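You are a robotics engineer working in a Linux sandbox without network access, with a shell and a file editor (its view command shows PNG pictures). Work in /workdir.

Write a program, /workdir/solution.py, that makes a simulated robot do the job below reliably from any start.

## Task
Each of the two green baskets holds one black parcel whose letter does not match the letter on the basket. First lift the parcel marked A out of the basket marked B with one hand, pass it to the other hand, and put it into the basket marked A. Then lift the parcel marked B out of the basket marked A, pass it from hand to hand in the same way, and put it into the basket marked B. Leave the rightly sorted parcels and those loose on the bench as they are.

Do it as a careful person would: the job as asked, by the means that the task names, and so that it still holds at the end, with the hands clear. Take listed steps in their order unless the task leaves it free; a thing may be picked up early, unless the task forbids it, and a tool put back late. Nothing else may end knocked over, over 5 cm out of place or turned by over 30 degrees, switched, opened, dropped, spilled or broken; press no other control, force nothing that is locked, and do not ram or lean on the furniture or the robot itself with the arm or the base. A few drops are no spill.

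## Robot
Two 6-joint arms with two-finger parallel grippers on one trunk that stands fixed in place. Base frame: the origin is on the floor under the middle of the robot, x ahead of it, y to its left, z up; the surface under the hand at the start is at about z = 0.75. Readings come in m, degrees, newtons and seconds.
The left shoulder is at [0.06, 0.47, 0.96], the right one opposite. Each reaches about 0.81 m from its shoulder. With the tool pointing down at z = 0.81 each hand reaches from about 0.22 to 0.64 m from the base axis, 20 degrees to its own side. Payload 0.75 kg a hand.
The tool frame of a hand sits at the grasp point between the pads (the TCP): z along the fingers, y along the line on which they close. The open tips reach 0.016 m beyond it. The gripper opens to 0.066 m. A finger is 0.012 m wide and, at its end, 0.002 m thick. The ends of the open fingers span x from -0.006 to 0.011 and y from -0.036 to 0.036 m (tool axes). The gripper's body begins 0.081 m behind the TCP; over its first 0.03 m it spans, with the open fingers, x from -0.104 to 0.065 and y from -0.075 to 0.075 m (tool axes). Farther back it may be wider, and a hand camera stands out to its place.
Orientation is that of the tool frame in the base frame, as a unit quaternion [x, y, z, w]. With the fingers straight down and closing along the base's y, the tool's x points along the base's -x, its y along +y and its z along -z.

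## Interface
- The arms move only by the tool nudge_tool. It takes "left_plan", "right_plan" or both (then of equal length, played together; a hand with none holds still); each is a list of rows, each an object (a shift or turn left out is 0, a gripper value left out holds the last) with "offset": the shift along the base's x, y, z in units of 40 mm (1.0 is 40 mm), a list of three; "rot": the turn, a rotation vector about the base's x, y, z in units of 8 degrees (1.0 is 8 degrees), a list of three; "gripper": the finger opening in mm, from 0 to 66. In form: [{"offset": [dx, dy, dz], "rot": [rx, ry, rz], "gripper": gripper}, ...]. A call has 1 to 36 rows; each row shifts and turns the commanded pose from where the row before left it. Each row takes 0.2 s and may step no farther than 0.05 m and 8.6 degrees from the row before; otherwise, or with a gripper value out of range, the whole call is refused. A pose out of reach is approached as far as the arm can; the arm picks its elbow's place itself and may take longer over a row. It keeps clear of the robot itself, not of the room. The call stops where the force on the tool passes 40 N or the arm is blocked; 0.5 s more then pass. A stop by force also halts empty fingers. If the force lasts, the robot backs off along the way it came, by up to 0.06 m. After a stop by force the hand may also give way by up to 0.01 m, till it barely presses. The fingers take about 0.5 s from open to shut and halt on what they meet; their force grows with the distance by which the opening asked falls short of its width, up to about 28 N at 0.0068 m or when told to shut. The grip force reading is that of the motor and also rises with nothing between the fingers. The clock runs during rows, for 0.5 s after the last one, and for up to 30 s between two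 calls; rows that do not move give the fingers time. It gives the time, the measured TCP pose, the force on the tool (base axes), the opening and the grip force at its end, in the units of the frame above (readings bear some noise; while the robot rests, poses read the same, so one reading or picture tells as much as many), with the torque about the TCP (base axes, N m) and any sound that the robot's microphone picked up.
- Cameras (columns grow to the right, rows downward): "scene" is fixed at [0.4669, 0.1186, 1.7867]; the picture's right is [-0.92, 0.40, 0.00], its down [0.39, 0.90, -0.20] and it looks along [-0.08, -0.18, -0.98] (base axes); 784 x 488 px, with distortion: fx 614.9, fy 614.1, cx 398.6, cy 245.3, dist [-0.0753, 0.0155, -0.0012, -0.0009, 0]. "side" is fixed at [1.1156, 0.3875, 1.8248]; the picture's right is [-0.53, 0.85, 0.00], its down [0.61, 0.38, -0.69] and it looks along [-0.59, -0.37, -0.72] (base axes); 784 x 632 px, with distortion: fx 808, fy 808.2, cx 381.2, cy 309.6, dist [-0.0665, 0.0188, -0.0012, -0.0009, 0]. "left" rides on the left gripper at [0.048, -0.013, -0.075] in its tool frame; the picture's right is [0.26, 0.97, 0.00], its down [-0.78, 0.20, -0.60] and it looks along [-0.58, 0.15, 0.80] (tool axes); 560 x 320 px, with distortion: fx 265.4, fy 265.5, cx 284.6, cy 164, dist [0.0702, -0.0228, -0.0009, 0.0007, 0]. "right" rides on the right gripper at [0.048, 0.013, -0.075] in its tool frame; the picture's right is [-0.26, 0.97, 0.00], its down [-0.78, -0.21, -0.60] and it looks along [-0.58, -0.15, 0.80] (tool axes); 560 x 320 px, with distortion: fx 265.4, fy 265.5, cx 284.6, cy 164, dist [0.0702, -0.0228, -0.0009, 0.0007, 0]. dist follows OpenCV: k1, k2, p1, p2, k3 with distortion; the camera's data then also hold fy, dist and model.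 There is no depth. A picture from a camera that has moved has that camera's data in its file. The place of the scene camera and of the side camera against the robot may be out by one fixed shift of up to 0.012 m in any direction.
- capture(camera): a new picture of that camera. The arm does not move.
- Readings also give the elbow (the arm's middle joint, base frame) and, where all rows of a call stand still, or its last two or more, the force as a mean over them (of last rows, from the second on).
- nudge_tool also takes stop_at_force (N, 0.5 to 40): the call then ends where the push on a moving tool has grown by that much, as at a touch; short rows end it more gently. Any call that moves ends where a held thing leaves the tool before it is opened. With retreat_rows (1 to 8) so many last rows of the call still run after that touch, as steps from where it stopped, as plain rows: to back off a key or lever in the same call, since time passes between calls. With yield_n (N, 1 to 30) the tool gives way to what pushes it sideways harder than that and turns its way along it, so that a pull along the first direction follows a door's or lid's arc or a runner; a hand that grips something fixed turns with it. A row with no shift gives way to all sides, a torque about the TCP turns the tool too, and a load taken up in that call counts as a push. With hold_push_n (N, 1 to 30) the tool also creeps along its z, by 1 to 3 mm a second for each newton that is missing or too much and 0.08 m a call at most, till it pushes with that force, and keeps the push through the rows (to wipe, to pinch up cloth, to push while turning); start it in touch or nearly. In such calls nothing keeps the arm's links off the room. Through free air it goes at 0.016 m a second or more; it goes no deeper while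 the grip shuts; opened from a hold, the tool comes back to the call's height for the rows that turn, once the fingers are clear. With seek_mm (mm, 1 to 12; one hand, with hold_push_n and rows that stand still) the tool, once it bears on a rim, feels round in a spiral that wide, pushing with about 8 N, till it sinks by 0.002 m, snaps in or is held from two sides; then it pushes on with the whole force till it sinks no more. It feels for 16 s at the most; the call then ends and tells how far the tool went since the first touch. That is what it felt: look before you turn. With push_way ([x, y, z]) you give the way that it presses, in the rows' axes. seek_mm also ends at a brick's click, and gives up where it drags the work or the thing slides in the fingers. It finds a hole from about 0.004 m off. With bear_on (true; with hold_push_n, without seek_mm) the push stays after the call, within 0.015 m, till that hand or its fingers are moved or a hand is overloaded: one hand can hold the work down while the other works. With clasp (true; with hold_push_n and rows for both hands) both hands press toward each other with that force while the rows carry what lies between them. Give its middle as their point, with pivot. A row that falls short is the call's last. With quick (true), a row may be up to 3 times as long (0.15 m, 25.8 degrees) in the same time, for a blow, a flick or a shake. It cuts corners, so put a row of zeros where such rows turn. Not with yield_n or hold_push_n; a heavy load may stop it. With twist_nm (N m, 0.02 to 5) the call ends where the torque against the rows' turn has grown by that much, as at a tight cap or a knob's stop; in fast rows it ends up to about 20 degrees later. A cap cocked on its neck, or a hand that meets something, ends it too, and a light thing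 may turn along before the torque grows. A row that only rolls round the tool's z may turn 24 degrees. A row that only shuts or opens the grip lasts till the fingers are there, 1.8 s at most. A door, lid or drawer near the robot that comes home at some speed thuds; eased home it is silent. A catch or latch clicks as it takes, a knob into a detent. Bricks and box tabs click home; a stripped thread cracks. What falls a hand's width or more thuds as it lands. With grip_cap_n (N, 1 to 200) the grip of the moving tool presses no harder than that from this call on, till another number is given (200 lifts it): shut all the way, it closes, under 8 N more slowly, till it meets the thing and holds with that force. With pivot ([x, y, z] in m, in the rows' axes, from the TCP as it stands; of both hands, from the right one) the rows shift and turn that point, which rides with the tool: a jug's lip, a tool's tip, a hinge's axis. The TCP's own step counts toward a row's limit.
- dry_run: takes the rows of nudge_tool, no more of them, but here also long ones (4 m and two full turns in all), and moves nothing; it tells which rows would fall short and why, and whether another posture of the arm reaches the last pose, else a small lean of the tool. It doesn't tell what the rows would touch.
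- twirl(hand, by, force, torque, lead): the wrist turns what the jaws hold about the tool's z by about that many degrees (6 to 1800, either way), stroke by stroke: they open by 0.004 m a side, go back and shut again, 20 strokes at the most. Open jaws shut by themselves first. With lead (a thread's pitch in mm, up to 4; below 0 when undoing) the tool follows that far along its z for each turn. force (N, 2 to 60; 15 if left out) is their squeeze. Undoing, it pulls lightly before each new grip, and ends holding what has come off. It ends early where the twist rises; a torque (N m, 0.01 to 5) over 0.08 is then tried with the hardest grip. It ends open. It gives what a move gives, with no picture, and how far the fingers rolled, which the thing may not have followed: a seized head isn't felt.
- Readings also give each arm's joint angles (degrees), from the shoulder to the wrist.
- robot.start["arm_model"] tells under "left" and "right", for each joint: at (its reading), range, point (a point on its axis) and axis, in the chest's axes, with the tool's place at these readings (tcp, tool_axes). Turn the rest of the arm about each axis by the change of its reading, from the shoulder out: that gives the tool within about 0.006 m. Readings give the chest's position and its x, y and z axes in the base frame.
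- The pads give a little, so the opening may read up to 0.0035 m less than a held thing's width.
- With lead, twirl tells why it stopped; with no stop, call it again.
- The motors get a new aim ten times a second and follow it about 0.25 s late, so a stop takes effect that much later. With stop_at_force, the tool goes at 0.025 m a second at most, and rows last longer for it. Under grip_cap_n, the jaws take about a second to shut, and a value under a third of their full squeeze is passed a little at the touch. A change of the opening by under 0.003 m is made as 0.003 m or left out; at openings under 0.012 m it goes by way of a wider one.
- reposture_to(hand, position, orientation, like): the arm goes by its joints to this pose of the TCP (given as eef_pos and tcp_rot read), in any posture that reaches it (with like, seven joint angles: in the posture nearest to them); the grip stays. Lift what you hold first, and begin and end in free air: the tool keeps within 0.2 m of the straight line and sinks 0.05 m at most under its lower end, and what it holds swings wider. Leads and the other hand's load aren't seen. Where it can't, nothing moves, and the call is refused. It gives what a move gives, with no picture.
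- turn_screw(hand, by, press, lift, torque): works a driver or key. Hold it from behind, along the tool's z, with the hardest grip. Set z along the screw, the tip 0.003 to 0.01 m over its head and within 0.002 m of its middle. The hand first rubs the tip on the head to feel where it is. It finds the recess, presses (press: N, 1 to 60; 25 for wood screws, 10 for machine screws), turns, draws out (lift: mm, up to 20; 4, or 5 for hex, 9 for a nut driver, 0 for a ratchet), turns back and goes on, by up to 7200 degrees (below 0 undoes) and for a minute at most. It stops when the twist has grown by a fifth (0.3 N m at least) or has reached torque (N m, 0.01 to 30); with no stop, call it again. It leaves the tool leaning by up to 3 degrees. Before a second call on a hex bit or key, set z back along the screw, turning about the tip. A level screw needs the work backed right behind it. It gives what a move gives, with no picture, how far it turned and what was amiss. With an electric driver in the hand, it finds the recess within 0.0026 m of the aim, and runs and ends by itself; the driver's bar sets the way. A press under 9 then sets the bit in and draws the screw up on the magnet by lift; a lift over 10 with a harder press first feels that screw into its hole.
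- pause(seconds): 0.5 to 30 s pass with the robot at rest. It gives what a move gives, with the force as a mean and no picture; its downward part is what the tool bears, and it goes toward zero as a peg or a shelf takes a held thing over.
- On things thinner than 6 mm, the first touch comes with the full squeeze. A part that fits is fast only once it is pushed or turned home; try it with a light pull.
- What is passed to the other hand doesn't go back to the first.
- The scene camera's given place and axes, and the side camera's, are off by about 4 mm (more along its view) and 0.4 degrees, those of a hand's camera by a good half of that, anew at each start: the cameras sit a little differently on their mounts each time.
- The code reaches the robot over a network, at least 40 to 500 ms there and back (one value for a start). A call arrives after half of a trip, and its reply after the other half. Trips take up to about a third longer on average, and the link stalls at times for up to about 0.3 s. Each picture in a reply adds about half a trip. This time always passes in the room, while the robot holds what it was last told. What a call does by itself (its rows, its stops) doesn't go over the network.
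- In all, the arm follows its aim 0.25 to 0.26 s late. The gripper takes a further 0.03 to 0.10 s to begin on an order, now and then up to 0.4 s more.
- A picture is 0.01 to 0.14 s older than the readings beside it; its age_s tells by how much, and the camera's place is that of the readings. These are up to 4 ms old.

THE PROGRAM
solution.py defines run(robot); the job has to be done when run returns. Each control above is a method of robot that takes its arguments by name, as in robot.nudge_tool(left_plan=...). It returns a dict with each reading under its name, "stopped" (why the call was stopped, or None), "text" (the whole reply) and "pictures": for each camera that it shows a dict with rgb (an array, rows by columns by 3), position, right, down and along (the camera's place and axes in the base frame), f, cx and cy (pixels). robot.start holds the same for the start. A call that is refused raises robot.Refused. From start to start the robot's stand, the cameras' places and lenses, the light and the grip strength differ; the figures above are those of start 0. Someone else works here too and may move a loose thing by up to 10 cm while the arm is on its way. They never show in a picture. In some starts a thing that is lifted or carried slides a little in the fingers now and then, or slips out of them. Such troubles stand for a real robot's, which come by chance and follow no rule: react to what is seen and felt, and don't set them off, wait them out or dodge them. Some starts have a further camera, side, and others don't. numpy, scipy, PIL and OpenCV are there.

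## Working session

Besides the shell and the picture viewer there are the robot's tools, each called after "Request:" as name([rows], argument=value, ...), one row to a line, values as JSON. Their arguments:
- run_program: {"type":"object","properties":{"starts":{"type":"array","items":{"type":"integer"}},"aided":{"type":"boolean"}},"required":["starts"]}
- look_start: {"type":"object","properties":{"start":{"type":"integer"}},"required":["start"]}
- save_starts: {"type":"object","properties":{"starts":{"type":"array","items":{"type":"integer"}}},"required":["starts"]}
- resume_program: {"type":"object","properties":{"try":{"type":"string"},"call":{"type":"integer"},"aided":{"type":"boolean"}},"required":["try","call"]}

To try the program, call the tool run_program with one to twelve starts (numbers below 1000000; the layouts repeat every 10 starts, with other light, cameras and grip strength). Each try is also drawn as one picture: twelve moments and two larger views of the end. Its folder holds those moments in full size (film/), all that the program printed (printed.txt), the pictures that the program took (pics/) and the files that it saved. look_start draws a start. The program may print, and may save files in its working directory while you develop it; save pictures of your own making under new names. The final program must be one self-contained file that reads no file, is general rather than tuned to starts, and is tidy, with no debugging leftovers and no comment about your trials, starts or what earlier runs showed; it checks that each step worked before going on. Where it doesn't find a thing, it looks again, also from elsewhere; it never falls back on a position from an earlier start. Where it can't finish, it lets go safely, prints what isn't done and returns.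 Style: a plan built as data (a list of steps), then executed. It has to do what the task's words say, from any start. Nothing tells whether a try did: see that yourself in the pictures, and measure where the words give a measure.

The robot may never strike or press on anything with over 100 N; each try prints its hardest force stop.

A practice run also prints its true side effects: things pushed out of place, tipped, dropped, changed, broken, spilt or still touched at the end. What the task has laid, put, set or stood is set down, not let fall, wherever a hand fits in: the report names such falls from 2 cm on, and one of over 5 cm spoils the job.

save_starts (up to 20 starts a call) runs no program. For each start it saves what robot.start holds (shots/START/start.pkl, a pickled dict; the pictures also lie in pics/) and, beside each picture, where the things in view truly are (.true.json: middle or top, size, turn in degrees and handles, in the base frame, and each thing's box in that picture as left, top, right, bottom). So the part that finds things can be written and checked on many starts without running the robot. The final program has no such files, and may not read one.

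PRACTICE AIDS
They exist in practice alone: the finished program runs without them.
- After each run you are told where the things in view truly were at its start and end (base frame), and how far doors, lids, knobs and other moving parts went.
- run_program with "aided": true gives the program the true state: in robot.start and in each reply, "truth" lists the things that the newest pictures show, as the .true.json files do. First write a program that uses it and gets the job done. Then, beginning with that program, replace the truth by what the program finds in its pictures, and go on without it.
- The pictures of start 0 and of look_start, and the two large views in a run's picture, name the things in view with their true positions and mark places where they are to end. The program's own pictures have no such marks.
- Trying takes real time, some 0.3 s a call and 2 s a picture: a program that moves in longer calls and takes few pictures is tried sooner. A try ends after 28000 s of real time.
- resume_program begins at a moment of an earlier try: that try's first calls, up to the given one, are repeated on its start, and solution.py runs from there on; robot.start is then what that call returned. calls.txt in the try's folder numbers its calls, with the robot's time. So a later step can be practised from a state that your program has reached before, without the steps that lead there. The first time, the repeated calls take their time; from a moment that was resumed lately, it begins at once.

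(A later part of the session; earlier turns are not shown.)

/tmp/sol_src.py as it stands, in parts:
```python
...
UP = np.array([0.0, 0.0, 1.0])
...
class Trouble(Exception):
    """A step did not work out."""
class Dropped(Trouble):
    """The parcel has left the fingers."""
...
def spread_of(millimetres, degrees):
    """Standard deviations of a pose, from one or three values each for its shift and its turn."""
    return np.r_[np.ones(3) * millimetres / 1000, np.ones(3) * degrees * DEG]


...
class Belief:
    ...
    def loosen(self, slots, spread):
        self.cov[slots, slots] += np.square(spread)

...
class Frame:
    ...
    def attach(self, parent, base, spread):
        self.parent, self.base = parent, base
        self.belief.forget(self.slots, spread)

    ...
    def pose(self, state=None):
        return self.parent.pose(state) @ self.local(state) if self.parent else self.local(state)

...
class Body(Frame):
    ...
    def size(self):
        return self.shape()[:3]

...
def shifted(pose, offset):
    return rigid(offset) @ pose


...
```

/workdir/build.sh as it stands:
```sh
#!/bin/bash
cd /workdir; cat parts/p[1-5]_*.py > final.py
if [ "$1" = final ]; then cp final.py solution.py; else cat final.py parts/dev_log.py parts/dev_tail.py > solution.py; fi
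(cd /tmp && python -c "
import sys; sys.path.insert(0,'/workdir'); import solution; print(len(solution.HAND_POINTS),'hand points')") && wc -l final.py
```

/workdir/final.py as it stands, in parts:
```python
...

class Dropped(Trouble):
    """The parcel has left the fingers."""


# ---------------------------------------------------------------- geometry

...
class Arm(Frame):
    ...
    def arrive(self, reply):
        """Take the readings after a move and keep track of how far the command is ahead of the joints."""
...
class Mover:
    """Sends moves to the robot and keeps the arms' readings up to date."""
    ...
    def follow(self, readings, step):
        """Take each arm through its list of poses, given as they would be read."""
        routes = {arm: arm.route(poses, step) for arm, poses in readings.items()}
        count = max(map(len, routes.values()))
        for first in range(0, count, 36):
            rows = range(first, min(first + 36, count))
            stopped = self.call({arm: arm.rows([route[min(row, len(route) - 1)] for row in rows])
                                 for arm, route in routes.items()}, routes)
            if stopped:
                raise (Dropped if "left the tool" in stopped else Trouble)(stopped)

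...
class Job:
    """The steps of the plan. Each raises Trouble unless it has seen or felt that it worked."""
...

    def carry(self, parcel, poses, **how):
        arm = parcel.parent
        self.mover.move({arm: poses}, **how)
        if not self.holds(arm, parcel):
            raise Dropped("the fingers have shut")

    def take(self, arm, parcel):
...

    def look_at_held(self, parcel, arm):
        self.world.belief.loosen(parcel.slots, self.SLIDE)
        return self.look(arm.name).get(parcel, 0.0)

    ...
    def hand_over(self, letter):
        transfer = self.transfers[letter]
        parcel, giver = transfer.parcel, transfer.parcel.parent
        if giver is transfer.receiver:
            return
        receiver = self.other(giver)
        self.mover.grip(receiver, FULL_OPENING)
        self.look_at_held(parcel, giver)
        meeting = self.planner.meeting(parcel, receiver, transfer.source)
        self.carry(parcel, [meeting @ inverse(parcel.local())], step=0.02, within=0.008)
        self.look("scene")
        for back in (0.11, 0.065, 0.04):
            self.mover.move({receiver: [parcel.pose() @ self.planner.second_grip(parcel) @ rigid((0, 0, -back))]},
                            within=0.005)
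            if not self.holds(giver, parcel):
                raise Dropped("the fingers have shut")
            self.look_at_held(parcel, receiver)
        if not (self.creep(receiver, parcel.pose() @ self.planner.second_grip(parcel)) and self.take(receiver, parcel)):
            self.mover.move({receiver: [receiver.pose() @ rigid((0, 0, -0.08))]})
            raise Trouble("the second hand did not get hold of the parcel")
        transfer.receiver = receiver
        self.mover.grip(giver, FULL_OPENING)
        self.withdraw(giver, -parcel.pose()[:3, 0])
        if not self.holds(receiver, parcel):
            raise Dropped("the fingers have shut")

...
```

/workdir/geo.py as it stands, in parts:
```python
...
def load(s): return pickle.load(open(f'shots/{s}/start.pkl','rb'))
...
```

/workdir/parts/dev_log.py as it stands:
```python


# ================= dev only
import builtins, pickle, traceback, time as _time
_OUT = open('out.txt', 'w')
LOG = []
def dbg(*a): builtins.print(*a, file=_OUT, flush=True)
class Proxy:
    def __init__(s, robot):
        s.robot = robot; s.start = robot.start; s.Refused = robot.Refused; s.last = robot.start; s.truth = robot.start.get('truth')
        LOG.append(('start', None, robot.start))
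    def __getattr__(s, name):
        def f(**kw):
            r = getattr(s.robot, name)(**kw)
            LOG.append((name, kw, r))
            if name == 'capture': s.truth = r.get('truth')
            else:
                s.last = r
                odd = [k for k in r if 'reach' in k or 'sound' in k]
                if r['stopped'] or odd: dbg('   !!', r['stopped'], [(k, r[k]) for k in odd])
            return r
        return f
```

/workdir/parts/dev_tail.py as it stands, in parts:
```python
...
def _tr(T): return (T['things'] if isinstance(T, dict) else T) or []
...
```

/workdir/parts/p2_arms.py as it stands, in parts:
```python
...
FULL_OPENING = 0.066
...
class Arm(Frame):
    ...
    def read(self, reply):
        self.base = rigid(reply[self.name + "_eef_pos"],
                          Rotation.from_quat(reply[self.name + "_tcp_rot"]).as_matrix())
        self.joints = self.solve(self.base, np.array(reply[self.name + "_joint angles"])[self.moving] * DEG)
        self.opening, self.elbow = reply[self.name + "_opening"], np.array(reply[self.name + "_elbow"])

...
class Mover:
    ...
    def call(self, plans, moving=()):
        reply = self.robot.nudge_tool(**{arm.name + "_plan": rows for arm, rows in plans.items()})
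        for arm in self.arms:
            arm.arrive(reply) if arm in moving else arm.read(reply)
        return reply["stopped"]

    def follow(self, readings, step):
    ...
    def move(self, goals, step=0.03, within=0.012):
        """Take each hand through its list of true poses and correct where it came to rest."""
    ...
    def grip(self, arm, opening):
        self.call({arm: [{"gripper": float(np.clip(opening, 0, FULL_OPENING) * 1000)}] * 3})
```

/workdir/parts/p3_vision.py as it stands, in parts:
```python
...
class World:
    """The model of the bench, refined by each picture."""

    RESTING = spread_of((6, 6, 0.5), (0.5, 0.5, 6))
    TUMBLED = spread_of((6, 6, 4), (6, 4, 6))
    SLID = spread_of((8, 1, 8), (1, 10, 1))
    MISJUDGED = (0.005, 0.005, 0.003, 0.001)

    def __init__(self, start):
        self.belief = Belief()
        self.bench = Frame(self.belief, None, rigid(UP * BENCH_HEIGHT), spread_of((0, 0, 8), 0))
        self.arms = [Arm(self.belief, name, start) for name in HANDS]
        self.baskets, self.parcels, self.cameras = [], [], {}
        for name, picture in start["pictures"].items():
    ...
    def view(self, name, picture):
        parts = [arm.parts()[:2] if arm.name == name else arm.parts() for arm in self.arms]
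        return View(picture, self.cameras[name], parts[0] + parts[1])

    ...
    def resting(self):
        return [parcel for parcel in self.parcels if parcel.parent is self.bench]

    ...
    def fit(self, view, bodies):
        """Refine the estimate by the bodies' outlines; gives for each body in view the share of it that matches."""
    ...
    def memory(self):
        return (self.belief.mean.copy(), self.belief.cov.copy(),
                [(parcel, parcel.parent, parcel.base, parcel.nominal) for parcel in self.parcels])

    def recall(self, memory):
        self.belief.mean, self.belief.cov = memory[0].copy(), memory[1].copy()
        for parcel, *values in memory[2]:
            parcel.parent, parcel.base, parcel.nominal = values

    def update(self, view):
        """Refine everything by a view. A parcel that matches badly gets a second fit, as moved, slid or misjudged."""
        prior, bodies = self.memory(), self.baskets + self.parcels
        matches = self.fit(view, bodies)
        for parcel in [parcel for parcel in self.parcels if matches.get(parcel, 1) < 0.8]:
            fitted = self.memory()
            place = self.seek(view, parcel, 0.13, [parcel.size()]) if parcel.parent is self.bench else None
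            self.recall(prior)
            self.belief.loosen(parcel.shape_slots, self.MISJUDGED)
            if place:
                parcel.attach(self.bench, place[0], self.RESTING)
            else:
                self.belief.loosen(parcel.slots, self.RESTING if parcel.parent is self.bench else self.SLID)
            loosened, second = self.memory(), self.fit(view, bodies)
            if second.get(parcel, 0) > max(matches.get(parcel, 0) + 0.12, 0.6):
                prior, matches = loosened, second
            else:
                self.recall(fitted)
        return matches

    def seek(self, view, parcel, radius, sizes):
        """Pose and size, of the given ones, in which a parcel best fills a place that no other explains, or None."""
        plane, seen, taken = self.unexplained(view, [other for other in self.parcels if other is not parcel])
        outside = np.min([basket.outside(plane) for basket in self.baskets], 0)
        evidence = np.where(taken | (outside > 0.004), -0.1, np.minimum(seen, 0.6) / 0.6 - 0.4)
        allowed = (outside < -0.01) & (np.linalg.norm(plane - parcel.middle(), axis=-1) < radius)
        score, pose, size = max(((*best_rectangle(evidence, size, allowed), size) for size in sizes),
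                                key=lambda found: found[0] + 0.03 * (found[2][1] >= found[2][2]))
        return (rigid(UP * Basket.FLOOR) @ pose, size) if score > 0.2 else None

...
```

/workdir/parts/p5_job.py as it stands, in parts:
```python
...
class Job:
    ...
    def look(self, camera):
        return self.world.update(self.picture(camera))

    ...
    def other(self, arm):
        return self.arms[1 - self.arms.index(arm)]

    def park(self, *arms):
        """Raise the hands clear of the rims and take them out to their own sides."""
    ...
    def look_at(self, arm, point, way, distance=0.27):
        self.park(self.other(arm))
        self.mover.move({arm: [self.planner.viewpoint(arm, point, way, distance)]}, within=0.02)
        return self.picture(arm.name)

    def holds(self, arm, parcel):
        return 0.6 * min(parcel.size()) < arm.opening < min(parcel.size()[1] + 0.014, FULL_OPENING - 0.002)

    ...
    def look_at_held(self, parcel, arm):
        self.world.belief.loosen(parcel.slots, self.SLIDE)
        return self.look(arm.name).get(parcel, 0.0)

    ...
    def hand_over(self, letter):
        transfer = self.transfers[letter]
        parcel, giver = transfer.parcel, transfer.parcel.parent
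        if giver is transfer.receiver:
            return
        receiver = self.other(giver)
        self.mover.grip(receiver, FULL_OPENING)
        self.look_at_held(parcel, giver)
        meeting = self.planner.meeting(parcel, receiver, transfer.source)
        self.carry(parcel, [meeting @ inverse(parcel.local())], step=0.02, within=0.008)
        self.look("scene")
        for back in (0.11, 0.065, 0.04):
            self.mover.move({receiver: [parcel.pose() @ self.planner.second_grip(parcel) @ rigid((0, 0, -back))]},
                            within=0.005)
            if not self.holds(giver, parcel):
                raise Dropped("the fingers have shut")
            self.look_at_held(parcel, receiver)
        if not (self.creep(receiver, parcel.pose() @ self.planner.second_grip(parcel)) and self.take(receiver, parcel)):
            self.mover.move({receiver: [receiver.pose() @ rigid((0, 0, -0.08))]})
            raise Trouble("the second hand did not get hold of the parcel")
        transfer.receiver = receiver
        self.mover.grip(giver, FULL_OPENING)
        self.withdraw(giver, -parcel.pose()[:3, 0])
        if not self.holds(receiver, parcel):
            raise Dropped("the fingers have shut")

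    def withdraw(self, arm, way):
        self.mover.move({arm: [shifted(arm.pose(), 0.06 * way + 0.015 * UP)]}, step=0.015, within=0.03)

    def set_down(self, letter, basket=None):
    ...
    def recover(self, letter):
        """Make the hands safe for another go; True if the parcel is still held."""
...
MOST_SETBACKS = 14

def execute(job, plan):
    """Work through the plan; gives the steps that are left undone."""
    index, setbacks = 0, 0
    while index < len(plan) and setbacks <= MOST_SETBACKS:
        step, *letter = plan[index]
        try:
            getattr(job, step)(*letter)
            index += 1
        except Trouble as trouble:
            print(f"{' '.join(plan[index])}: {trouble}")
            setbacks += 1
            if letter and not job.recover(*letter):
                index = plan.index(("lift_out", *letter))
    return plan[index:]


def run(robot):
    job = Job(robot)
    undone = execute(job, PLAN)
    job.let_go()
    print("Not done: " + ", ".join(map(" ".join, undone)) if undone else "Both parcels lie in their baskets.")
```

```bash
cd /workdir && python - <<'E'
p='parts/p3_vision.py'; s=open(p).read()
old=s[s.index('    def update(self, view):'):s.index('    def seek(self, view')]
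new='''    def update(self, view):
        """Refine everything by a view. What matches badly gets a second fit, as moved, slid or misjudged."""
        prior, bodies = self.memory(), self.baskets + self.parcels
        matches = self.fit(view, bodies)
        for body in self.parcels if view.frame.parent else bodies:
            if matches.get(body, 1) >= 0.8:
                continue
            fitted = self.memory()
            place = self.seek(view, body, 0.13, [body.size()]) if body in self.resting() else None
            self.recall(prior)
            if body in self.parcels:
                self.belief.loosen(body.shape_slots, self.MISJUDGED)
            if place:
                body.attach(self.bench, place[0], self.RESTING)
            else:
                self.belief.loosen(body.slots, self.PUSHED if body.parent is self.bench else self.SLID)
            loosened, second = self.memory(), self.fit(view, bodies)
            if second.get(body, 0) > max(matches.get(body, 0) + 0.12, 0.6):
                prior, matches = loosened, second
            else:
                self.recall(fitted)
        return matches

'''
s=s.replace(old,new)
s=s.replace("""    SLID = spread_of""","""    PUSHED = spread_of((14, 14, 0), (0, 0, 5))
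    SLID = spread_of""")
open(p,'w').write(s)

p='parts/p2_arms.py'; s=open(p).read()
s=s.replace("""        reply = self.robot.nudge_tool(**{arm.name + "_plan": rows for arm, rows in plans.items()})
""","""        try:
            reply = self.robot.nudge_tool(**{arm.name + "_plan": rows for arm, rows in plans.items()})
        except self.robot.Refused as refusal:
            raise Trouble(f"the move was refused: {refusal}") from refusal
""")
open(p,'w').write(s)

p='parts/p5_job.py'; s=open(p).read()
s=s.replace("""            self.park(self.other(arm))
            self.look_at_held(parcel, arm)
        numbers, cost""","""            self.park(self.other(arm))
            self.look_at_held(parcel, arm)
            self.look("scene")
        numbers, cost""")
s=s.replace("""        transfer.receiver = receiver
        self.mover.grip(giver, FULL_OPENING)
        self.withdraw(giver, -parcel.pose()[:3, 0])
        if not self.holds(receiver, parcel):
            raise Dropped("the fingers have shut")

    def withdraw(self, arm, way):
        self.mover.move({arm: [shifted(arm.pose(), 0.06 * way + 0.015 * UP)]}, step=0.015, within=0.03)
""","""        self.mover.grip(giver, FULL_OPENING)
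        self.mover.move({giver: [shifted(giver.pose(), 0.015 * UP - 0.06 * parcel.pose()[:3, 0])]}, step=0.015, within=0.03)
        if not self.holds(receiver, parcel):
            raise Dropped("the fingers have shut")
        transfer.receiver = receiver
""")
old=s[s.index('def execute(job, plan):'):s.index('def run(robot):')]
new='''def execute(job, plan):
    """Work through the plan; gives the steps that are left undone."""
    index, setbacks, upset = 0, 0, False
    while index < len(plan) and setbacks <= MOST_SETBACKS:
        letter = plan[index][1:]
        try:
            if upset and letter and not job.recover(*letter):
                index = plan.index(("lift_out", *letter))
            getattr(job, plan[index][0])(*letter)
            index, upset = index + 1, False
        except Trouble as trouble:
            print(f"{' '.join(plan[index])}: {trouble}")
            setbacks, upset = setbacks + 1, True
    return plan[index:]


'''
s=s.replace(old,new)
open(p,'w').write(s)
E
python t_seq.py runs/011_start{5,6} | cut -c1-250; python t_seq.py -v runs/011_start5 | sed -n '14,30p' | cut -c1-200; ./build.sh
```

```text
runs/011_start5 -1.12 0.42 1.00[108  60  44] 0.71[109  44  33] -0.47[106  47  42] -0.47[127  67  37] 0.58[71 58 34] 751
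    end sizes [108  44  34] [107  48  39] tilt errs [1, 1, 0, -1, 0, 0, -1, 0, 0, -6, -2] low [(85, 108, 0.69)]
runs/011_start6 -0.77 0.46 1.04[107  57  43] 0.81[109  45  31] -0.62[106  48  39] -0.52[123  67  43] 0.47[73 59 35] 751
    end sizes [109  45  32] [105  48  39] tilt errs [3, -1, -1, 0, 0, 0, -1, -2, -2, -2, -2, 3, 5] low [(55, 123, 0.58)]
match 0.961 mean d,dW,dH [ 1 -1  1 -3  0] sd [1 4 3 2 5]
   36 right 340:0.88 109:1.00  | held d[ 2 -3  1] tilt5/4 sz[109  44  34]
   38 scene 340:1.00 339:1.00 127:1.00 108:1.00 106:1.00 109:1.00 71:1.00  | held d[-1 -2  2] tilt2/1 sz[109  44  34]
   41 left 340:0.62 127:0.92 109:1.00  | held d[-2 -1  1] tilt1/1 sz[109  45  33]
   43 left 340:0.68 127:0.95 109:0.97  | held d[-2  1  1] tilt0/1 sz[109  44  34]
   45 left 340:0.50 126:0.91 109:1.00  | held d[-2  1  1] tilt1/1 sz[109  44  33]
   54 left 71:0.91 
   56 left 71:0.76 
   63 scene 340:1.00 339:1.00 126:1.00 108:1.00 106:1.00 109:1.00 71:1.00 
   67 left 109:0.88 106:1.00 
   69 left 109:0.78 106:0.97 
   76 left 339:1.00 71:1.00 
   78 scene 340:1.00 339:1.00 126:1.00 109:1.00 106:1.00 109:1.00 71:1.00  | held d[ 1 -4 -1] tilt1/1 sz[106  47  44]
   81 right 339:0.75 106:0.93 108:0.94 71:1.00  | held d[ 2 -4  1] tilt0/1 sz[106  48  43]
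   83 right 339:0.81 106:1.00 72:1.00  | held d[ 2 -4  1] tilt1/1 sz[106  48  42]
   85 right 339:0.86 107:0.96 72:1.00 108:0.69  | held d[ 2 -4  1] tilt1/1 sz[107  48  42]
   94 right 107:1.00  | held d[ 4 -3  8] tilt7/13 sz[107  48  41]
   96 right 107:1.00  | held d[ 4 -1  3] tilt12/14 sz[107  49  38]
363 hand points
1381 final.py
```

Request:
run_program(starts=[4,7,8,9,10,11,12,13], aided=true)

```text
start 4: the program ran to its end; ended at 180 s after 109 calls; force stops 0; side effects: none; picture: runs/012_start4/film.png
truly, at the start (base frame, m): 11 by 5 by 3 cm boxed parcel middle [0.42, -0.18, 0.77], turned -90.0 degrees; basket middle [0.48, 0.08, 0.799], turned -90.0 degrees; 11 by 5 by 4 cm bundled parcel middle [0.47, 0.06, 0.775], turned -90.0 degrees; basket middle [0.48, -0.201, 0.8], turned -90.0 degrees; 11 by 7 by 5 cm bundled parcel middle [0.371, 0.031, 0.778], turned -91.0 degrees; parcel scale tare button middle [0.364, 0.255, 0.769], slid to -0.0 (shut 0.0, open 0.002); 13 by 7 by 5 cm bundled parcel middle [0.55, -0.242, 0.778], turned -92.0 degrees; parcel scale middle [0.45, 0.31, 0.759], turned -90.0 degrees; 8 by 6 by 3 cm boxed parcel middle [0.575, 0.135, 0.767], turned -90.0 degrees; 13 by 6 by 4 cm bundled parcel middle [0.576, -0.441, 0.772], turned -62.0 degrees; 11 by 7 by 3 cm soft parcel middle [0.682, -0.414, 0.763], turned -133.0 degrees
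truly, at the end (base frame, m): 11 by 5 by 3 cm boxed parcel middle [0.556, 0.034, 0.77], turned 84.0 degrees; basket middle [0.48, 0.08, 0.799], turned -90.0 degrees; 11 by 5 by 4 cm bundled parcel middle [0.431, -0.179, 0.775], turned -8.0 degrees; basket middle [0.48, -0.201, 0.8], turned -90.0 degrees; unsealed soft mailer middle [0.42, 0.568, 0.765], turned -90.0 degrees; parcel scale middle [0.45, 0.31, 0.759], turned -90.0 degrees; parcel scale tare button middle [0.364, 0.255, 0.769], slid to -0.0 (shut 0.0, open 0.002); 13 by 6 by 4 cm bundled parcel middle [0.576, -0.441, 0.772], turned -62.0 degrees; 13 by 7 by 5 cm bundled parcel middle [0.55, -0.242, 0.778], turned -92.0 degrees; 10 by 8 by 4 cm soft parcel middle [0.65, -0.593, 0.768], turned -55.0 degrees; 11 by 7 by 3 cm soft parcel middle [0.682, -0.414, 0.763], turned -133.0 degrees; label printer middle [0.717, 0.59, 0.791], turned -90.0 degrees
truly, parts that move: parcel scale tare button slides from 0 (shut) to 2 (open) mm: -0 at the start, -0 to -0 on the way, -0 at the end; label printer print key slides from 0 (shut) to 2 (open) mm: -0 at the start, -0 to -0 on the way, -0 at the end; label printer power key slides from 0 (shut) to 2 (open) mm: -0 at the start, -0 to -0 on the way, -0 at the end
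Both parcels lie in their baskets.

start 7: the program ran to its end; ended at 180 s after 111 calls; force stops 0; side effects: none; picture: runs/012_start7/film.png
truly, at the start (base frame, m): 11 by 5 by 3 cm boxed parcel middle [0.42, -0.18, 0.77], turned -90.0 degrees; basket middle [0.48, 0.08, 0.799], turned -90.0 degrees; 11 by 5 by 4 cm bundled parcel middle [0.47, 0.06, 0.775], turned -90.0 degrees; basket middle [0.48, -0.201, 0.8], turned -90.0 degrees; 11 by 7 by 5 cm bundled parcel middle [0.371, 0.031, 0.778], turned -91.0 degrees; parcel scale tare button middle [0.364, 0.255, 0.769], slid to -0.0 (shut 0.0, open 0.002); parcel scale middle [0.45, 0.31, 0.759], turned -90.0 degrees; 8 by 6 by 3 cm boxed parcel middle [0.575, 0.135, 0.767], turned -90.0 degrees; 13 by 7 by 5 cm bundled parcel middle [0.55, -0.242, 0.778], turned -92.0 degrees
truly, at the end (base frame, m): 11 by 5 by 3 cm boxed parcel middle [0.547, 0.037, 0.77], turned 83.0 degrees; basket middle [0.48, 0.08, 0.799], turned -90.0 degrees; 11 by 5 by 4 cm bundled parcel middle [0.428, -0.174, 0.775], turned -10.0 degrees; basket middle [0.48, -0.201, 0.8], turned -90.0 degrees; unsealed soft mailer middle [0.42, 0.568, 0.765], turned -90.0 degrees; parcel scale middle [0.45, 0.31, 0.759], turned -90.0 degrees; parcel scale tare button middle [0.364, 0.255, 0.769], slid to -0.0 (shut 0.0, open 0.002); 13 by 6 by 4 cm bundled parcel middle [0.576, -0.441, 0.772], turned -62.0 degrees; 13 by 7 by 5 cm bundled parcel middle [0.55, -0.242, 0.778], turned -92.0 degrees; 10 by 8 by 4 cm soft parcel middle [0.65, -0.593, 0.768], turned -55.0 degrees; 11 by 7 by 3 cm soft parcel middle [0.682, -0.414, 0.763], turned -133.0 degrees
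truly, parts that move: parcel scale tare button slides from 0 (shut) to 2 (open) mm: -0 at the start, -0 to -0 on the way, -0 at the end; label printer power key slides from 0 (shut) to 2 (open) mm: -0 at the start, -0 to -0 on the way, -0 at the end
Both parcels lie in their baskets.

start 8: the program ran to its end; ended at 164 s after 107 calls; force stops 0; side effects: none; picture: runs/012_start8/film.png
truly, at the start (base frame, m): 11 by 5 by 3 cm boxed parcel middle [0.37, -0.13, 0.77], turned -90.0 degrees; basket middle [0.43, 0.13, 0.799], turned -90.0 degrees; 11 by 5 by 4 cm bundled parcel middle [0.42, 0.11, 0.775], turned -90.0 degrees; basket middle [0.43, -0.151, 0.8], turned -90.0 degrees; 11 by 7 by 5 cm bundled parcel middle [0.321, 0.081, 0.778], turned -91.0 degrees; parcel scale tare button middle [0.314, 0.305, 0.769], slid to -0.0 (shut 0.0, open 0.002); 13 by 7 by 5 cm bundled parcel middle [0.5, -0.192, 0.778], turned -92.0 degrees; 8 by 6 by 3 cm boxed parcel middle [0.525, 0.185, 0.767], turned -90.0 degrees; parcel scale middle [0.4, 0.36, 0.759], turned -90.0 degrees
truly, at the end (base frame, m): 11 by 5 by 3 cm boxed parcel middle [0.517, 0.087, 0.77], turned -90.0 degrees; basket middle [0.43, 0.13, 0.799], turned -90.0 degrees; 11 by 5 by 4 cm bundled parcel middle [0.381, -0.133, 0.775], turned 171.0 degrees; basket middle [0.43, -0.151, 0.8], turned -90.0 degrees; parcel scale middle [0.4, 0.36, 0.759], turned -90.0 degrees; unsealed soft mailer middle [0.37, 0.618, 0.765], turned -90.0 degrees; parcel scale tare button middle [0.314, 0.305, 0.769], slid to -0.0 (shut 0.0, open 0.002); 13 by 6 by 4 cm bundled parcel middle [0.526, -0.391, 0.772], turned -62.0 degrees; label printer print key middle [0.602, 0.6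, 0.833], slid to -0.0 (shut 0.0, open 0.002); 10 by 8 by 4 cm soft parcel middle [0.6, -0.543, 0.768], turned -55.0 degrees; 11 by 7 by 3 cm soft parcel middle [0.632, -0.364, 0.763], turned -133.0 degrees; 13 by 7 by 5 cm bundled parcel middle [0.5, -0.192, 0.778], turned -92.0 degrees; 9 by 7 by 4 cm soft parcel middle [0.681, -0.48, 0.783], turned -23.0 degrees; 9 by 9 by 4 cm bundled parcel middle [0.648, -0.625, 0.776], turned -13.0 degrees; 8 by 6 by 3 cm boxed parcel middle [0.525, 0.185, 0.767], turned -90.0 degrees; label printer middle [0.667, 0.64, 0.791], turned -90.0 degrees
truly, parts that move: parcel scale tare button slides from 0 (shut) to 2 (open) mm: -0 at the start, -0 to -0 on the way, -0 at the end; label printer print key slides from 0 (shut) to 2 (open) mm: -0 at the start, -0 to -0 on the way, -0 at the end; label printer power key slides from 0 (shut) to 2 (open) mm: -0 at the start, -0 to -0 on the way, -0 at the end; label printer lid turns from 0 (shut) to 105 (open) degrees: -0 at the start, -0 to -0 on the way, -0 at the end
Both parcels lie in their baskets.

start 9: the program ran to its end; ended at 167 s after 107 calls; force stops 0; side effects: none; picture: runs/012_start9/film.png
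truly, at the start (base frame, m): 11 by 5 by 3 cm boxed parcel middle [0.42, -0.13, 0.77], turned -90.0 degrees; basket middle [0.48, 0.13, 0.799], turned -90.0 degrees; 11 by 5 by 4 cm bundled parcel middle [0.47, 0.11, 0.775], turned -90.0 degrees; basket middle [0.48, -0.151, 0.8], turned -90.0 degrees; 11 by 7 by 5 cm bundled parcel middle [0.371, 0.081, 0.778], turned -91.0 degrees; parcel scale tare button middle [0.364, 0.305, 0.769], slid to -0.0 (shut 0.0, open 0.002); 8 by 6 by 3 cm boxed parcel middle [0.575, 0.185, 0.767], turned -90.0 degrees; parcel scale middle [0.45, 0.36, 0.759], turned -90.0 degrees; 13 by 7 by 5 cm bundled parcel middle [0.55, -0.192, 0.778], turned -92.0 degrees
truly, at the end (base frame, m): 11 by 5 by 3 cm boxed parcel middle [0.563, 0.082, 0.77], turned 86.0 degrees; basket middle [0.48, 0.13, 0.799], turned -90.0 degrees; 11 by 5 by 4 cm bundled parcel middle [0.422, -0.15, 0.775], turned 0.0 degrees; basket middle [0.48, -0.151, 0.8], turned -90.0 degrees; parcel scale middle [0.45, 0.36, 0.759], turned -90.0 degrees; unsealed soft mailer middle [0.42, 0.618, 0.765], turned -90.0 degrees; parcel scale tare button middle [0.364, 0.305, 0.769], slid to -0.0 (shut 0.0, open 0.002); 13 by 6 by 4 cm bundled parcel middle [0.576, -0.391, 0.772], turned -62.0 degrees; label printer print key middle [0.652, 0.6, 0.833], slid to -0.0 (shut 0.0, open 0.002); 10 by 8 by 4 cm soft parcel middle [0.65, -0.543, 0.768], turned -55.0 degrees; label printer power key middle [0.652, 0.68, 0.833], slid to -0.0 (shut 0.0, open 0.002); 13 by 7 by 5 cm bundled parcel middle [0.55, -0.192, 0.778], turned -92.0 degrees; 11 by 7 by 3 cm soft parcel middle [0.682, -0.364, 0.763], turned -133.0 degrees; 8 by 6 by 3 cm boxed parcel middle [0.575, 0.185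, 0.767], turned -90.0 degrees; 9 by 7 by 4 cm soft parcel middle [0.731, -0.48, 0.783], turned -23.0 degrees
truly, parts that move: parcel scale tare button slides from 0 (shut) to 2 (open) mm: -0 at the start, -0 to -0 on the way, -0 at the end; label printer print key slides from 0 (shut) to 2 (open) mm: -0 at the start, -0 to -0 on the way, -0 at the end; label printer power key slides from 0 (shut) to 2 (open) mm: -0 at the start, -0 to -0 on the way, -0 at the end
Both parcels lie in their baskets.

start 10: the program ran to its end; ended at 189 s after 109 calls; force stops 0; side effects: none; picture: runs/012_start10/film.png
truly, at the start (base frame, m): 11 by 5 by 3 cm boxed parcel middle [0.42, -0.13, 0.77], turned -90.0 degrees; basket middle [0.48, 0.13, 0.799], turned -90.0 degrees; 11 by 5 by 4 cm bundled parcel middle [0.47, 0.11, 0.775], turned -90.0 degrees; basket middle [0.48, -0.151, 0.8], turned -90.0 degrees; 11 by 7 by 5 cm bundled parcel middle [0.371, 0.081, 0.778], turned -91.0 degrees; 13 by 7 by 5 cm bundled parcel middle [0.55, -0.192, 0.778], turned -92.0 degrees; parcel scale tare button middle [0.364, 0.305, 0.769], slid to -0.0 (shut 0.0, open 0.002); 8 by 6 by 3 cm boxed parcel middle [0.575, 0.185, 0.767], turned -90.0 degrees; parcel scale middle [0.45, 0.36, 0.759], turned -90.0 degrees
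truly, at the end (base frame, m): 11 by 5 by 3 cm boxed parcel middle [0.552, 0.084, 0.77], turned -99.0 degrees; basket middle [0.48, 0.13, 0.799], turned -90.0 degrees; 11 by 5 by 4 cm bundled parcel middle [0.426, -0.108, 0.775], turned -21.0 degrees; basket middle [0.48, -0.151, 0.8], turned -90.0 degrees; unsealed soft mailer middle [0.42, 0.618, 0.765], turned -90.0 degrees; parcel scale middle [0.45, 0.36, 0.759], turned -90.0 degrees; parcel scale tare button middle [0.364, 0.305, 0.769], slid to -0.0 (shut 0.0, open 0.002); 13 by 6 by 4 cm bundled parcel middle [0.576, -0.391, 0.772], turned -62.0 degrees; label printer print key middle [0.652, 0.6, 0.833], slid to -0.0 (shut 0.0, open 0.002); 10 by 8 by 4 cm soft parcel middle [0.65, -0.543, 0.768], turned -55.0 degrees; 13 by 7 by 5 cm bundled parcel middle [0.55, -0.192, 0.778], turned -92.0 degrees; 11 by 7 by 3 cm soft parcel middle [0.682, -0.364, 0.763], turned -133.0 degrees; 8 by 6 by 3 cm boxed parcel middle [0.575, 0.185, 0.767], turned -90.0 degrees; 9 by 7 by 4 cm soft parcel middle [0.731, -0.48, 0.783], turned -23.0 degrees
truly, parts that move: parcel scale tare button slides from 0 (shut) to 2 (open) mm: -0 at the start, -0 to -0 on the way, -0 at the end; label printer print key slides from 0 (shut) to 2 (open) mm: -0 at the start, -0 to -0 on the way, -0 at the end; label printer power key slides from 0 (shut) to 2 (open) mm: -0 at the start, -0 to -0 on the way, -0 at the end
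Both parcels lie in their baskets.

start 11: the program ran to its end; ended at 169 s after 109 calls; force stops 0; side effects: none; picture: runs/012_start11/film.png
truly, at the start (base frame, m): 11 by 5 by 3 cm boxed parcel middle [0.42, -0.18, 0.77], turned -90.0 degrees; basket middle [0.48, 0.08, 0.799], turned -90.0 degrees; 11 by 5 by 4 cm bundled parcel middle [0.47, 0.06, 0.775], turned -90.0 degrees; basket middle [0.48, -0.201, 0.8], turned -90.0 degrees; 11 by 7 by 5 cm bundled parcel middle [0.371, 0.031, 0.778], turned -91.0 degrees; parcel scale tare button middle [0.364, 0.255, 0.769], slid to -0.0 (shut 0.0, open 0.002); 13 by 7 by 5 cm bundled parcel middle [0.55, -0.242, 0.778], turned -92.0 degrees; parcel scale middle [0.45, 0.31, 0.759], turned -90.0 degrees; 8 by 6 by 3 cm boxed parcel middle [0.575, 0.135, 0.767], turned -90.0 degrees
truly, at the end (base frame, m): 11 by 5 by 3 cm boxed parcel middle [0.55, 0.036, 0.77], turned 79.0 degrees; basket middle [0.48, 0.08, 0.799], turned -90.0 degrees; 11 by 5 by 4 cm bundled parcel middle [0.433, -0.163, 0.775], turned -14.0 degrees; basket middle [0.48, -0.201, 0.8], turned -90.0 degrees; unsealed soft mailer middle [0.42, 0.568, 0.765], turned -90.0 degrees; parcel scale middle [0.45, 0.31, 0.759], turned -90.0 degrees; parcel scale tare button middle [0.364, 0.255, 0.769], slid to -0.0 (shut 0.0, open 0.002); 13 by 6 by 4 cm bundled parcel middle [0.576, -0.441, 0.772], turned -62.0 degrees; 13 by 7 by 5 cm bundled parcel middle [0.55, -0.242, 0.778], turned -92.0 degrees; 10 by 8 by 4 cm soft parcel middle [0.65, -0.593, 0.768], turned -55.0 degrees; 11 by 7 by 3 cm soft parcel middle [0.682, -0.414, 0.763], turned -133.0 degrees
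truly, parts that move: parcel scale tare button slides from 0 (shut) to 2 (open) mm: -0 at the start, -0 to -0 on the way, -0 at the end; label printer power key slides from 0 (shut) to 2 (open) mm: -0 at the start, -0 to -0 on the way, -0 at the end
Both parcels lie in their baskets.

start 12: the program ran to its end; ended at 172 s after 108 calls; force stops 0; side effects: none; picture: runs/012_start12/film.png
truly, at the start (base frame, m): 11 by 5 by 3 cm boxed parcel middle [0.37, -0.13, 0.77], turned -90.0 degrees; basket middle [0.43, 0.13, 0.799], turned -90.0 degrees; 11 by 5 by 4 cm bundled parcel middle [0.42, 0.11, 0.775], turned -90.0 degrees; basket middle [0.43, -0.151, 0.8], turned -90.0 degrees; 11 by 7 by 5 cm bundled parcel middle [0.321, 0.081, 0.778], turned -91.0 degrees; 13 by 7 by 5 cm bundled parcel middle [0.5, -0.192, 0.778], turned -92.0 degrees; parcel scale tare button middle [0.314, 0.305, 0.769], slid to -0.0 (shut 0.0, open 0.002); 8 by 6 by 3 cm boxed parcel middle [0.525, 0.185, 0.767], turned -90.0 degrees; 13 by 6 by 4 cm bundled parcel middle [0.526, -0.391, 0.772], turned -62.0 degrees; parcel scale middle [0.4, 0.36, 0.759], turned -90.0 degrees
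truly, at the end (base frame, m): 11 by 5 by 3 cm boxed parcel middle [0.497, 0.084, 0.77], turned 81.0 degrees; basket middle [0.43, 0.13, 0.799], turned -90.0 degrees; 11 by 5 by 4 cm bundled parcel middle [0.377, -0.118, 0.775], turned -11.0 degrees; basket middle [0.43, -0.151, 0.8], turned -90.0 degrees; unsealed soft mailer middle [0.37, 0.618, 0.765], turned -90.0 degrees; parcel scale middle [0.4, 0.36, 0.759], turned -90.0 degrees; parcel scale tare button middle [0.314, 0.305, 0.769], slid to -0.0 (shut 0.0, open 0.002); 13 by 6 by 4 cm bundled parcel middle [0.526, -0.391, 0.772], turned -62.0 degrees; label printer print key middle [0.602, 0.6, 0.833], slid to -0.0 (shut 0.0, open 0.002); 10 by 8 by 4 cm soft parcel middle [0.6, -0.543, 0.768], turned -55.0 degrees; label printer power key middle [0.602, 0.68, 0.833], slid to -0.0 (shut 0.0, open 0.002); 11 by 7 by 3 cm soft parcel middle [0.632, -0.364, 0.763], turned -133.0 degrees; 13 by 7 by 5 cm bundled parcel middle [0.5, -0.192, 0.778], turned -92.0 degrees; 9 by 7 by 4 cm soft parcel middle [0.681, -0.48, 0.783], turned -23.0 degrees; 9 by 9 by 4 cm bundled parcel middle [0.648, -0.625, 0.776], turned -13.0 degrees; 8 by 6 by 3 cm boxed parcel middle [0.525, 0.185, 0.767], turned -90.0 degrees
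truly, parts that move: parcel scale tare button slides from 0 (shut) to 2 (open) mm: -0 at the start, -0 to -0 on the way, -0 at the end; label printer print key slides from 0 (shut) to 2 (open) mm: -0 at the start, -0 to -0 on the way, -0 at the end; label printer power key slides from 0 (shut) to 2 (open) mm: -0 at the start, -0 to -0 on the way, -0 at the end
Both parcels lie in their baskets.

start 13: the program ran to its end; ended at 183 s after 105 calls; force stops 0; side effects: none; picture: runs/012_start13/film.png
truly, at the start (base frame, m): 11 by 5 by 3 cm boxed parcel middle [0.42, -0.13, 0.77], turned -90.0 degrees; basket middle [0.48, 0.13, 0.799], turned -90.0 degrees; 11 by 5 by 4 cm bundled parcel middle [0.47, 0.11, 0.775], turned -90.0 degrees; basket middle [0.48, -0.151, 0.8], turned -90.0 degrees; 11 by 7 by 5 cm bundled parcel middle [0.371, 0.081, 0.778], turned -91.0 degrees; parcel scale tare button middle [0.364, 0.305, 0.769], slid to -0.0 (shut 0.0, open 0.002); 13 by 7 by 5 cm bundled parcel middle [0.55, -0.192, 0.778], turned -92.0 degrees; 8 by 6 by 3 cm boxed parcel middle [0.575, 0.185, 0.767], turned -90.0 degrees
truly, at the end (base frame, m): 11 by 5 by 3 cm boxed parcel middle [0.553, 0.083, 0.77], turned 81.0 degrees; basket middle [0.48, 0.13, 0.799], turned -90.0 degrees; 11 by 5 by 4 cm bundled parcel middle [0.426, -0.116, 0.775], turned -25.0 degrees; basket middle [0.48, -0.151, 0.8], turned -90.0 degrees; parcel scale middle [0.45, 0.36, 0.759], turned -90.0 degrees; unsealed soft mailer middle [0.42, 0.618, 0.765], turned -90.0 degrees; parcel scale tare button middle [0.364, 0.305, 0.769], slid to -0.0 (shut 0.0, open 0.002); 13 by 6 by 4 cm bundled parcel middle [0.576, -0.391, 0.772], turned -62.0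 degrees; label printer print key middle [0.652, 0.6, 0.833], slid to -0.0 (shut 0.0, open 0.002); 10 by 8 by 4 cm soft parcel middle [0.65, -0.543, 0.768], turned -55.0 degrees; 13 by 7 by 5 cm bundled parcel middle [0.55, -0.192, 0.778], turned -92.0 degrees; 11 by 7 by 3 cm soft parcel middle [0.682, -0.364, 0.763], turned -133.0 degrees; 8 by 6 by 3 cm boxed parcel middle [0.575, 0.185, 0.767], turned -90.0 degrees
truly, parts that move: parcel scale tare button slides from 0 (shut) to 2 (open) mm: -0 at the start, -0 to -0 on the way, -0 at the end; label printer print key slides from 0 (shut) to 2 (open) mm: -0 at the start, -0 to -0 on the way, -0 at the end; label printer power key slides from 0 (shut) to 2 (open) mm: -0 at the start, -0 to -0 on the way, -0 at the end
Both parcels lie in their baskets.
```

```bash
cd /workdir && cat > t_sum.py <<'E'
# per-run digest: moves of things between calls, planner costs, troubles
import pickle,sys,re,numpy as np
for f in sys.argv[1:]:
    o=open(f+'/out.txt').read()
    print(f, 'grasps',re.findall(r'grasp \w+ cost ([\d.]+)',o),'place',re.findall(r'place cost ([\d.]+)',o),'tilt',' '.join(re.findall(r'tilt(\d+/\d+)',''.join(l for l in o.split('\n') if 'look' in l).replace('tilt0/0','')))[:150],re.findall(r'end t.*',o))
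    for l in o.split('\n'):
        if 'TROUBLE' in l or '!!' in l or 'Traceback' in l or 'retrieve' in l: print('    ',l[:200])
    L=pickle.load(open(f+'/log.pkl','rb')); last={}
    for i,(n,kw,r) in enumerate(L):
        T=r.get('truth'); T=(T['things'] if isinstance(T,dict) else T) or []
        for t in T:
            if 'centre' not in t or abs(t['centre'][1])>0.3: continue
            k=t['name']+(str(t['centre'][1]>-0.03) if t['name']=='basket' else ''); c=np.array(t['centre'])
            if k in last and np.linalg.norm(c-last[k])>0.004 and max(c[2],last[k][2])<(0.785 if '11 by 5' in k else 1): print('      moved',i,k[:14],np.round((c-last[k])*1000),t['yaw'])
            last[k]=c
E
python t_sum.py runs/012_* runs/011_* runs/010_* | cut -c1-330
```

```text
runs/012_start10 grasps ['0.23', '0.37'] place ['1.67', '1.55', '1.62', '0.27', '0.19', '0.16'] tilt 1/1 1/1 1/1 1/1 1/1 15/15 14/15 17/17 17/17 3/1 2/1 1/1 2/1 20/21 17/19 ['end t=188 cpu 17']
      moved 59 11 by 5 by 3 c [-1.  3. -4.] -99.0
      moved 61 11 by 5 by 3 c [ 1.  0. -4.] -99.0
runs/012_start11 grasps ['0.24', '0.35'] place ['1.69', '1.57', '1.60', '0.12', '0.09', '0.07'] tilt 8/9 8/9 9/9 10/9 19/21 19/21 18/20 18/20 4/2 4/2 2/2 10/9 9/9 12/10 11/10 ['end t=169 cpu 17']
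      moved 60 11 by 5 by 3 c [ 0.  3. -4.] 80.0
runs/012_start12 grasps ['0.19', '0.38'] place ['1.76', '1.46', '1.28', '0.08', '0.05', '0.05'] tilt 3/6 3/6 3/6 4/6 13/14 12/14 18/18 17/18 2/1 2/1 1/1 9/7 8/7 13/9 12/9 ['end t=172 cpu 17']
      moved 63 11 by 5 by 3 c [ 1.  0. -4.] 81.0
runs/012_start13 grasps ['0.24', '0.32'] place ['1.64', '1.37', '1.40', '0.05', '0.03', '0.03'] tilt 3/4 3/4 5/4 6/4 18/20 16/18 3/4 3/4 4/4 8/10 7/10 9/10 9/10 ['end t=183 cpu 16']
      moved 58 11 by 5 by 3 c [ 0.  0. -6.] 81.0
runs/012_start4 grasps ['0.24', '0.31'] place ['1.95', '1.59', '1.57', '0.09', '0.07', '0.08'] tilt 9/10 11/10 11/10 12/10 15/17 14/17 16/18 16/18 1/3 2/3 2/3 2/3 10/14 10/14 14/15 14/15 ['end t=180 cpu 17']
      moved 60 11 by 5 by 3 c [ 0.  0. -4.] 83.0
runs/012_start7 grasps ['0.25', '0.44'] place ['1.55', '1.35', '1.32', '0.07', '0.06', '0.06'] tilt 8/9 8/9 8/9 9/9 14/15 14/16 1/3 2/3 2/3 6/8 7/8 11/12 11/12 ['end t=180 cpu 18']
      moved 63 11 by 5 by 3 c [-2.  2. -4.] 82.0
runs/012_start8 grasps ['0.25', '0.34'] place ['1.67', '1.60', '1.65', '0.09', '0.05', '0.04'] tilt 2/1 2/1 1/1 2/1 21/23 19/23 21/24 2/3 2/3 4/3 4/3 7/9 7/9 7/8 ['end t=163 cpu 18']
      moved 60 11 by 5 by 3 c [ 1.  0. -5.] -90.0
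runs/012_start9 grasps ['0.23', '0.36'] place ['1.36', '1.22', '1.19', '0.14', '0.14', '0.14'] tilt 4/4 4/4 5/4 18/19 17/19 16/18 16/18 1/1 1/1 1/1 0/1 17/17 16/16 ['end t=166 cpu 17']
      moved 57 11 by 5 by 3 c [ 0.  3. -3.] 87.0
      moved 59 11 by 5 by 3 c [ 1.  0. -4.] 86.0
      moved 102 11 by 5 by 4 c [4. 4. 0.] 1.0
runs/011_start2 grasps ['0.22', '0.33'] place ['1.54', '1.44', '1.39', '0.07', '0.09', '0.10'] tilt 3/1 1/3 4/3 5/3 6/3 15/15 17/18 4/1 5/1 4/1 21/8 19/5 ['end t=161 cpu 15']
      moved 57 11 by 5 by 3 c [-2.  3. -3.] -94.0
runs/011_start3 grasps ['0.25', '0.34'] place ['1.85', '1.60', '1.61', '0.04', '0.04', '0.04'] tilt 4/4 4/4 4/4 5/4 17/19 18/19 2/4 2/4 6/4 4/8 10/10 ['end t=162 cpu 15']
      moved 58 11 by 5 by 3 c [ 1.  0. -4.] 89.0
runs/011_start5 grasps ['0.22', '1.00'] place ['2.67', '2.43', '3.80', '0.09', '0.07', '0.08'] tilt 5/4 1/1 4/1 3/1 10/1 30/24 37/19 1/1 3/1 3/1 3/1 9/13 13/14 ['end t=158 cpu 17']
      moved 57 basketTrue [22.  0.  0.] -88.0
      moved 57 11 by 5 by 4 c [23. -1.  0.] -88.0
      moved 57 8 by 6 by 3 cm [20.  4.  0.] -88.0
      moved 57 11 by 7 by 5 c [24. -4.  0.] -89.0
      moved 58 basketTrue [5. 0. 0.] -88.0
      moved 58 8 by 6 by 3 cm [4. 0. 0.] -87.0
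      moved 58 11 by 7 by 5 c [ 4. -1.  0.] -88.0
runs/011_start6 grasps ['0.24', '0.32'] place ['1.93', '1.86', '1.90', '0.10', '0.07', '0.09'] tilt 3/0 1/2 1/2 2/2 2/2 15/16 19/20 2/3 0/3 0/3 1/3 12/10 3/9 ['end t=175 cpu 15']
      moved 59 11 by 5 by 3 c [ 1.  0. -4.] -98.0
runs/010_start0 grasps ['0.26', '1.39'] place ['2.11', '2.40', '2.43', '0.18', '0.44', '0.67'] tilt 6/6 6/6 5/6 5/6 39/40 41/43 4/0 12/2 20/2 25/2 27/44 28/42 ['end t=166 cpu 16']
      moved 57 11 by 5 by 3 c [-1.  1. -6.] -176.0
      moved 95 11 by 5 by 4 c [-2. -3. -2.] 91.0
      moved 96 11 by 5 by 4 c [ 2. -1. -4.] 91.0
runs/010_start1 grasps ['0.24', '0.35'] place ['2.16', '1.70', '1.63', '0.06', '0.07', '0.07'] tilt 3/0 4/3 1/3 1/3 2/3 17/18 20/21 0/1 3/1 2/1 12/1 12/20 17/20 ['end t=161 cpu 15']
```

```bash
cd /workdir && ls runs; grep -l "left the tool" runs/*/*.txt; for f in runs/00[5-9]*; do echo $f $(grep -c . $f/calls.txt) $(grep -h "left the tool" $f/*.txt | head -1 | cut -c1-150); done
```

```text
003_start7
004_start5
004_start6
004_start7
005_start5
006_start0
006_start1
006_start2
006_start3
007_start0
007_start1
007_start3
008_start16
009_start1
009_start12
009_start19
009_start9
010_start0
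010_start1
011_start2
011_start3
011_start5
011_start6
012_start10
012_start11
012_start12
012_start13
012_start4
012_start7
012_start8
012_start9
runs/005_start5/printed.txt
runs/006_start0/out.txt
runs/006_start1/out.txt
runs/006_start3/out.txt
runs/007_start0/out.txt
runs/005_start5 82 lift right err [ 3.8 4.2 -21.9] [ 0.4 -0.2 0. ] F [4.8 3.7 1.9] open 0.0 stopped in row 9 (right hand): the held thing left the tool; the comma
runs/006_start0 54 lift right err [ 3.1 2.2 -48.6] [-0.2 -0.2 0.6] F [-6.1 -5.7 -1.6] open 0.0 stopped in row 7 (right hand): the held thing left the tool; the co
runs/006_start1 58 lift right err [ 4. 2.1 -0.7] [-0.2 0. 0.2] F [2.7 1.9 1.1] open 0.0 stopped in row 10 (right hand): the held thing left the tool; the command
runs/006_start2 86
runs/006_start3 55 lift right err [ 1. 2.3 -55.8] [-0.2 0. -0.2] F [4.1 3.3 1.5] open 0.0 stopped in row 7 (right hand): the held thing left the tool; the comma
runs/007_start0 26 lift right err [ 3. 1.4 -2.8] [-0.1 0.4 0.3] F [0.9 1.5 1.9] open 0.0 stopped in row 10 (right hand): the held thing left the tool; the command
runs/007_start1 27
runs/007_start3 26
runs/008_start16 41
runs/009_start1 16
runs/009_start12 16
runs/009_start19 18
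runs/009_start9 19
```

```bash
cd /workdir && cat > parts/dev_fault.py <<'E'


# ================= dev only: fault injection
import zlib
FAULT_KINDS = None
_run2 = run
def run(robot):
    rng = np.random.default_rng(zlib.crc32(robot.start['pictures']['scene']['rgb'].tobytes()) + FAULT_SEED)
    todo = {L: FAULT_KINDS[rng.integers(len(FAULT_KINDS))] for L in 'AB'}
    dbg('FAULTS', todo); state = {'step': None, 'n': 0}
    for name in ('lift_out', 'hand_over', 'set_down', 'confirm', 'recover'):
        def mk(f, name):
            def g(self, letter, *a, **k):
                state.update(step=name, letter=letter, n=0, job=self); return f(self, letter, *a, **k)
            return g
        setattr(Job, name, mk(getattr(Job, name), name))
    line_up = Job.line_up
    def lu(self, arm, transfer, *a):
        if todo.get(state['letter']) == 'never': pass
        return line_up(self, arm, transfer, *a)
    call = Mover.call
    def faulty(self, plans, moving=()):
        job = state.get('job'); kind = job and todo.get(state['letter'])
        if kind:
            p = job.transfers[state['letter']].parcel; arm = p.parent
            if arm in moving and state['step'] == kind[0]:
                state['n'] += 1
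                if state['n'] == kind[1]:
                    rows = plans[arm]; m = max(1, int(round(len(rows) * rng.uniform(*kind[2])))); todo[state['letter']] = None
                    rows = rows[:m] + [dict(r) for r in rows[m:m + 2]]; rows[min(m, len(rows) - 1)]['gripper'] = min(66, arm.opening * 1000 + rng.uniform(3, 9))
                    self.robot.nudge_tool(**{arm.name + '_plan': rows + [{}] * 2})
                    reply = self.robot.nudge_tool(**{arm.name + '_plan': [{'gripper': 0}] * 2}); reply = dict(reply, stopped='injected: the held thing left the tool')
                    for a in self.arms: a.arrive(reply) if a in moving else a.read(reply)
                    dbg('  INJECT drop at', np.round(arm.base[:3, 3], 3), [(t['name'][:12], t['centre'], t['yaw'], t['tilt']) for t in _tr(reply.get('truth')) if t['name'].startswith('11 by 5')])
                    return reply['stopped']
        return call(self, plans, moving)
    Mover.call = faulty
    _run2(robot)
E
cat > build.sh <<'E'
#!/bin/bash
cd /workdir; cat parts/p[1-5]_*.py > final.py
if [ "$1" = final ]; then cp final.py solution.py; else cat final.py parts/dev_log.py parts/dev_tail.py > solution.py; fi
if [ "$1" = fault ]; then cat parts/dev_fault.py >> solution.py; echo "FAULT_KINDS = $2; FAULT_SEED = ${3:-0}" >> solution.py; fi
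(cd /tmp && python -c "
import sys; sys.path.insert(0,'/workdir'); import solution; print(len(solution.HAND_POINTS),'hand points')") && wc -l final.py
E
python - <<'E'
p='/workdir/parts/p5_job.py'; s=open(p).read()
s=s.replace("""    def carry(self, parcel, poses, **how):
        arm = parcel.parent
        self.mover.move({arm: poses}, **how)
        if not self.holds(arm, parcel):
            raise Dropped("the fingers have shut")
""","""    def check_hold(self, parcel):
        if not self.holds(parcel.parent, parcel):
            raise Trouble("the parcel has left the fingers")

    def carry(self, parcel, poses, **how):
        self.mover.move({parcel.parent: poses}, **how)
        self.check_hold(parcel)
""")
s=s.replace("""    def look_at_held(self, parcel, arm):
""","""    def look_at_held(self, parcel, arm):
        self.check_hold(parcel)
""")
s=s.replace("""            if not self.holds(giver, parcel):
                raise Dropped("the fingers have shut")
""","")
s=s.replace("""        if not self.holds(receiver, parcel):
            raise Dropped("the fingers have shut")
""","""        self.check_hold(parcel)
""")
open(p,'w').write(s)
p='/workdir/parts/p2_arms.py'; s=open(p).read()
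s=s.replace("""raise (Dropped if "left the tool" in stopped else Trouble)(stopped)""","raise Trouble(stopped)")
open(p,'w').write(s)
p='/workdir/parts/p1_base.py'; s=open(p).read()
s=s.replace('''class Dropped(Trouble):
    """The parcel has left the fingers."""


''','')
open(p,'w').write(s)
E
grep -n Dropped parts/*.py; ./build.sh fault "[('lift_out',1,(0.4,1)),('hand_over',1,(0.2,1))]"
```

```text
363 hand points
1377 final.py
```

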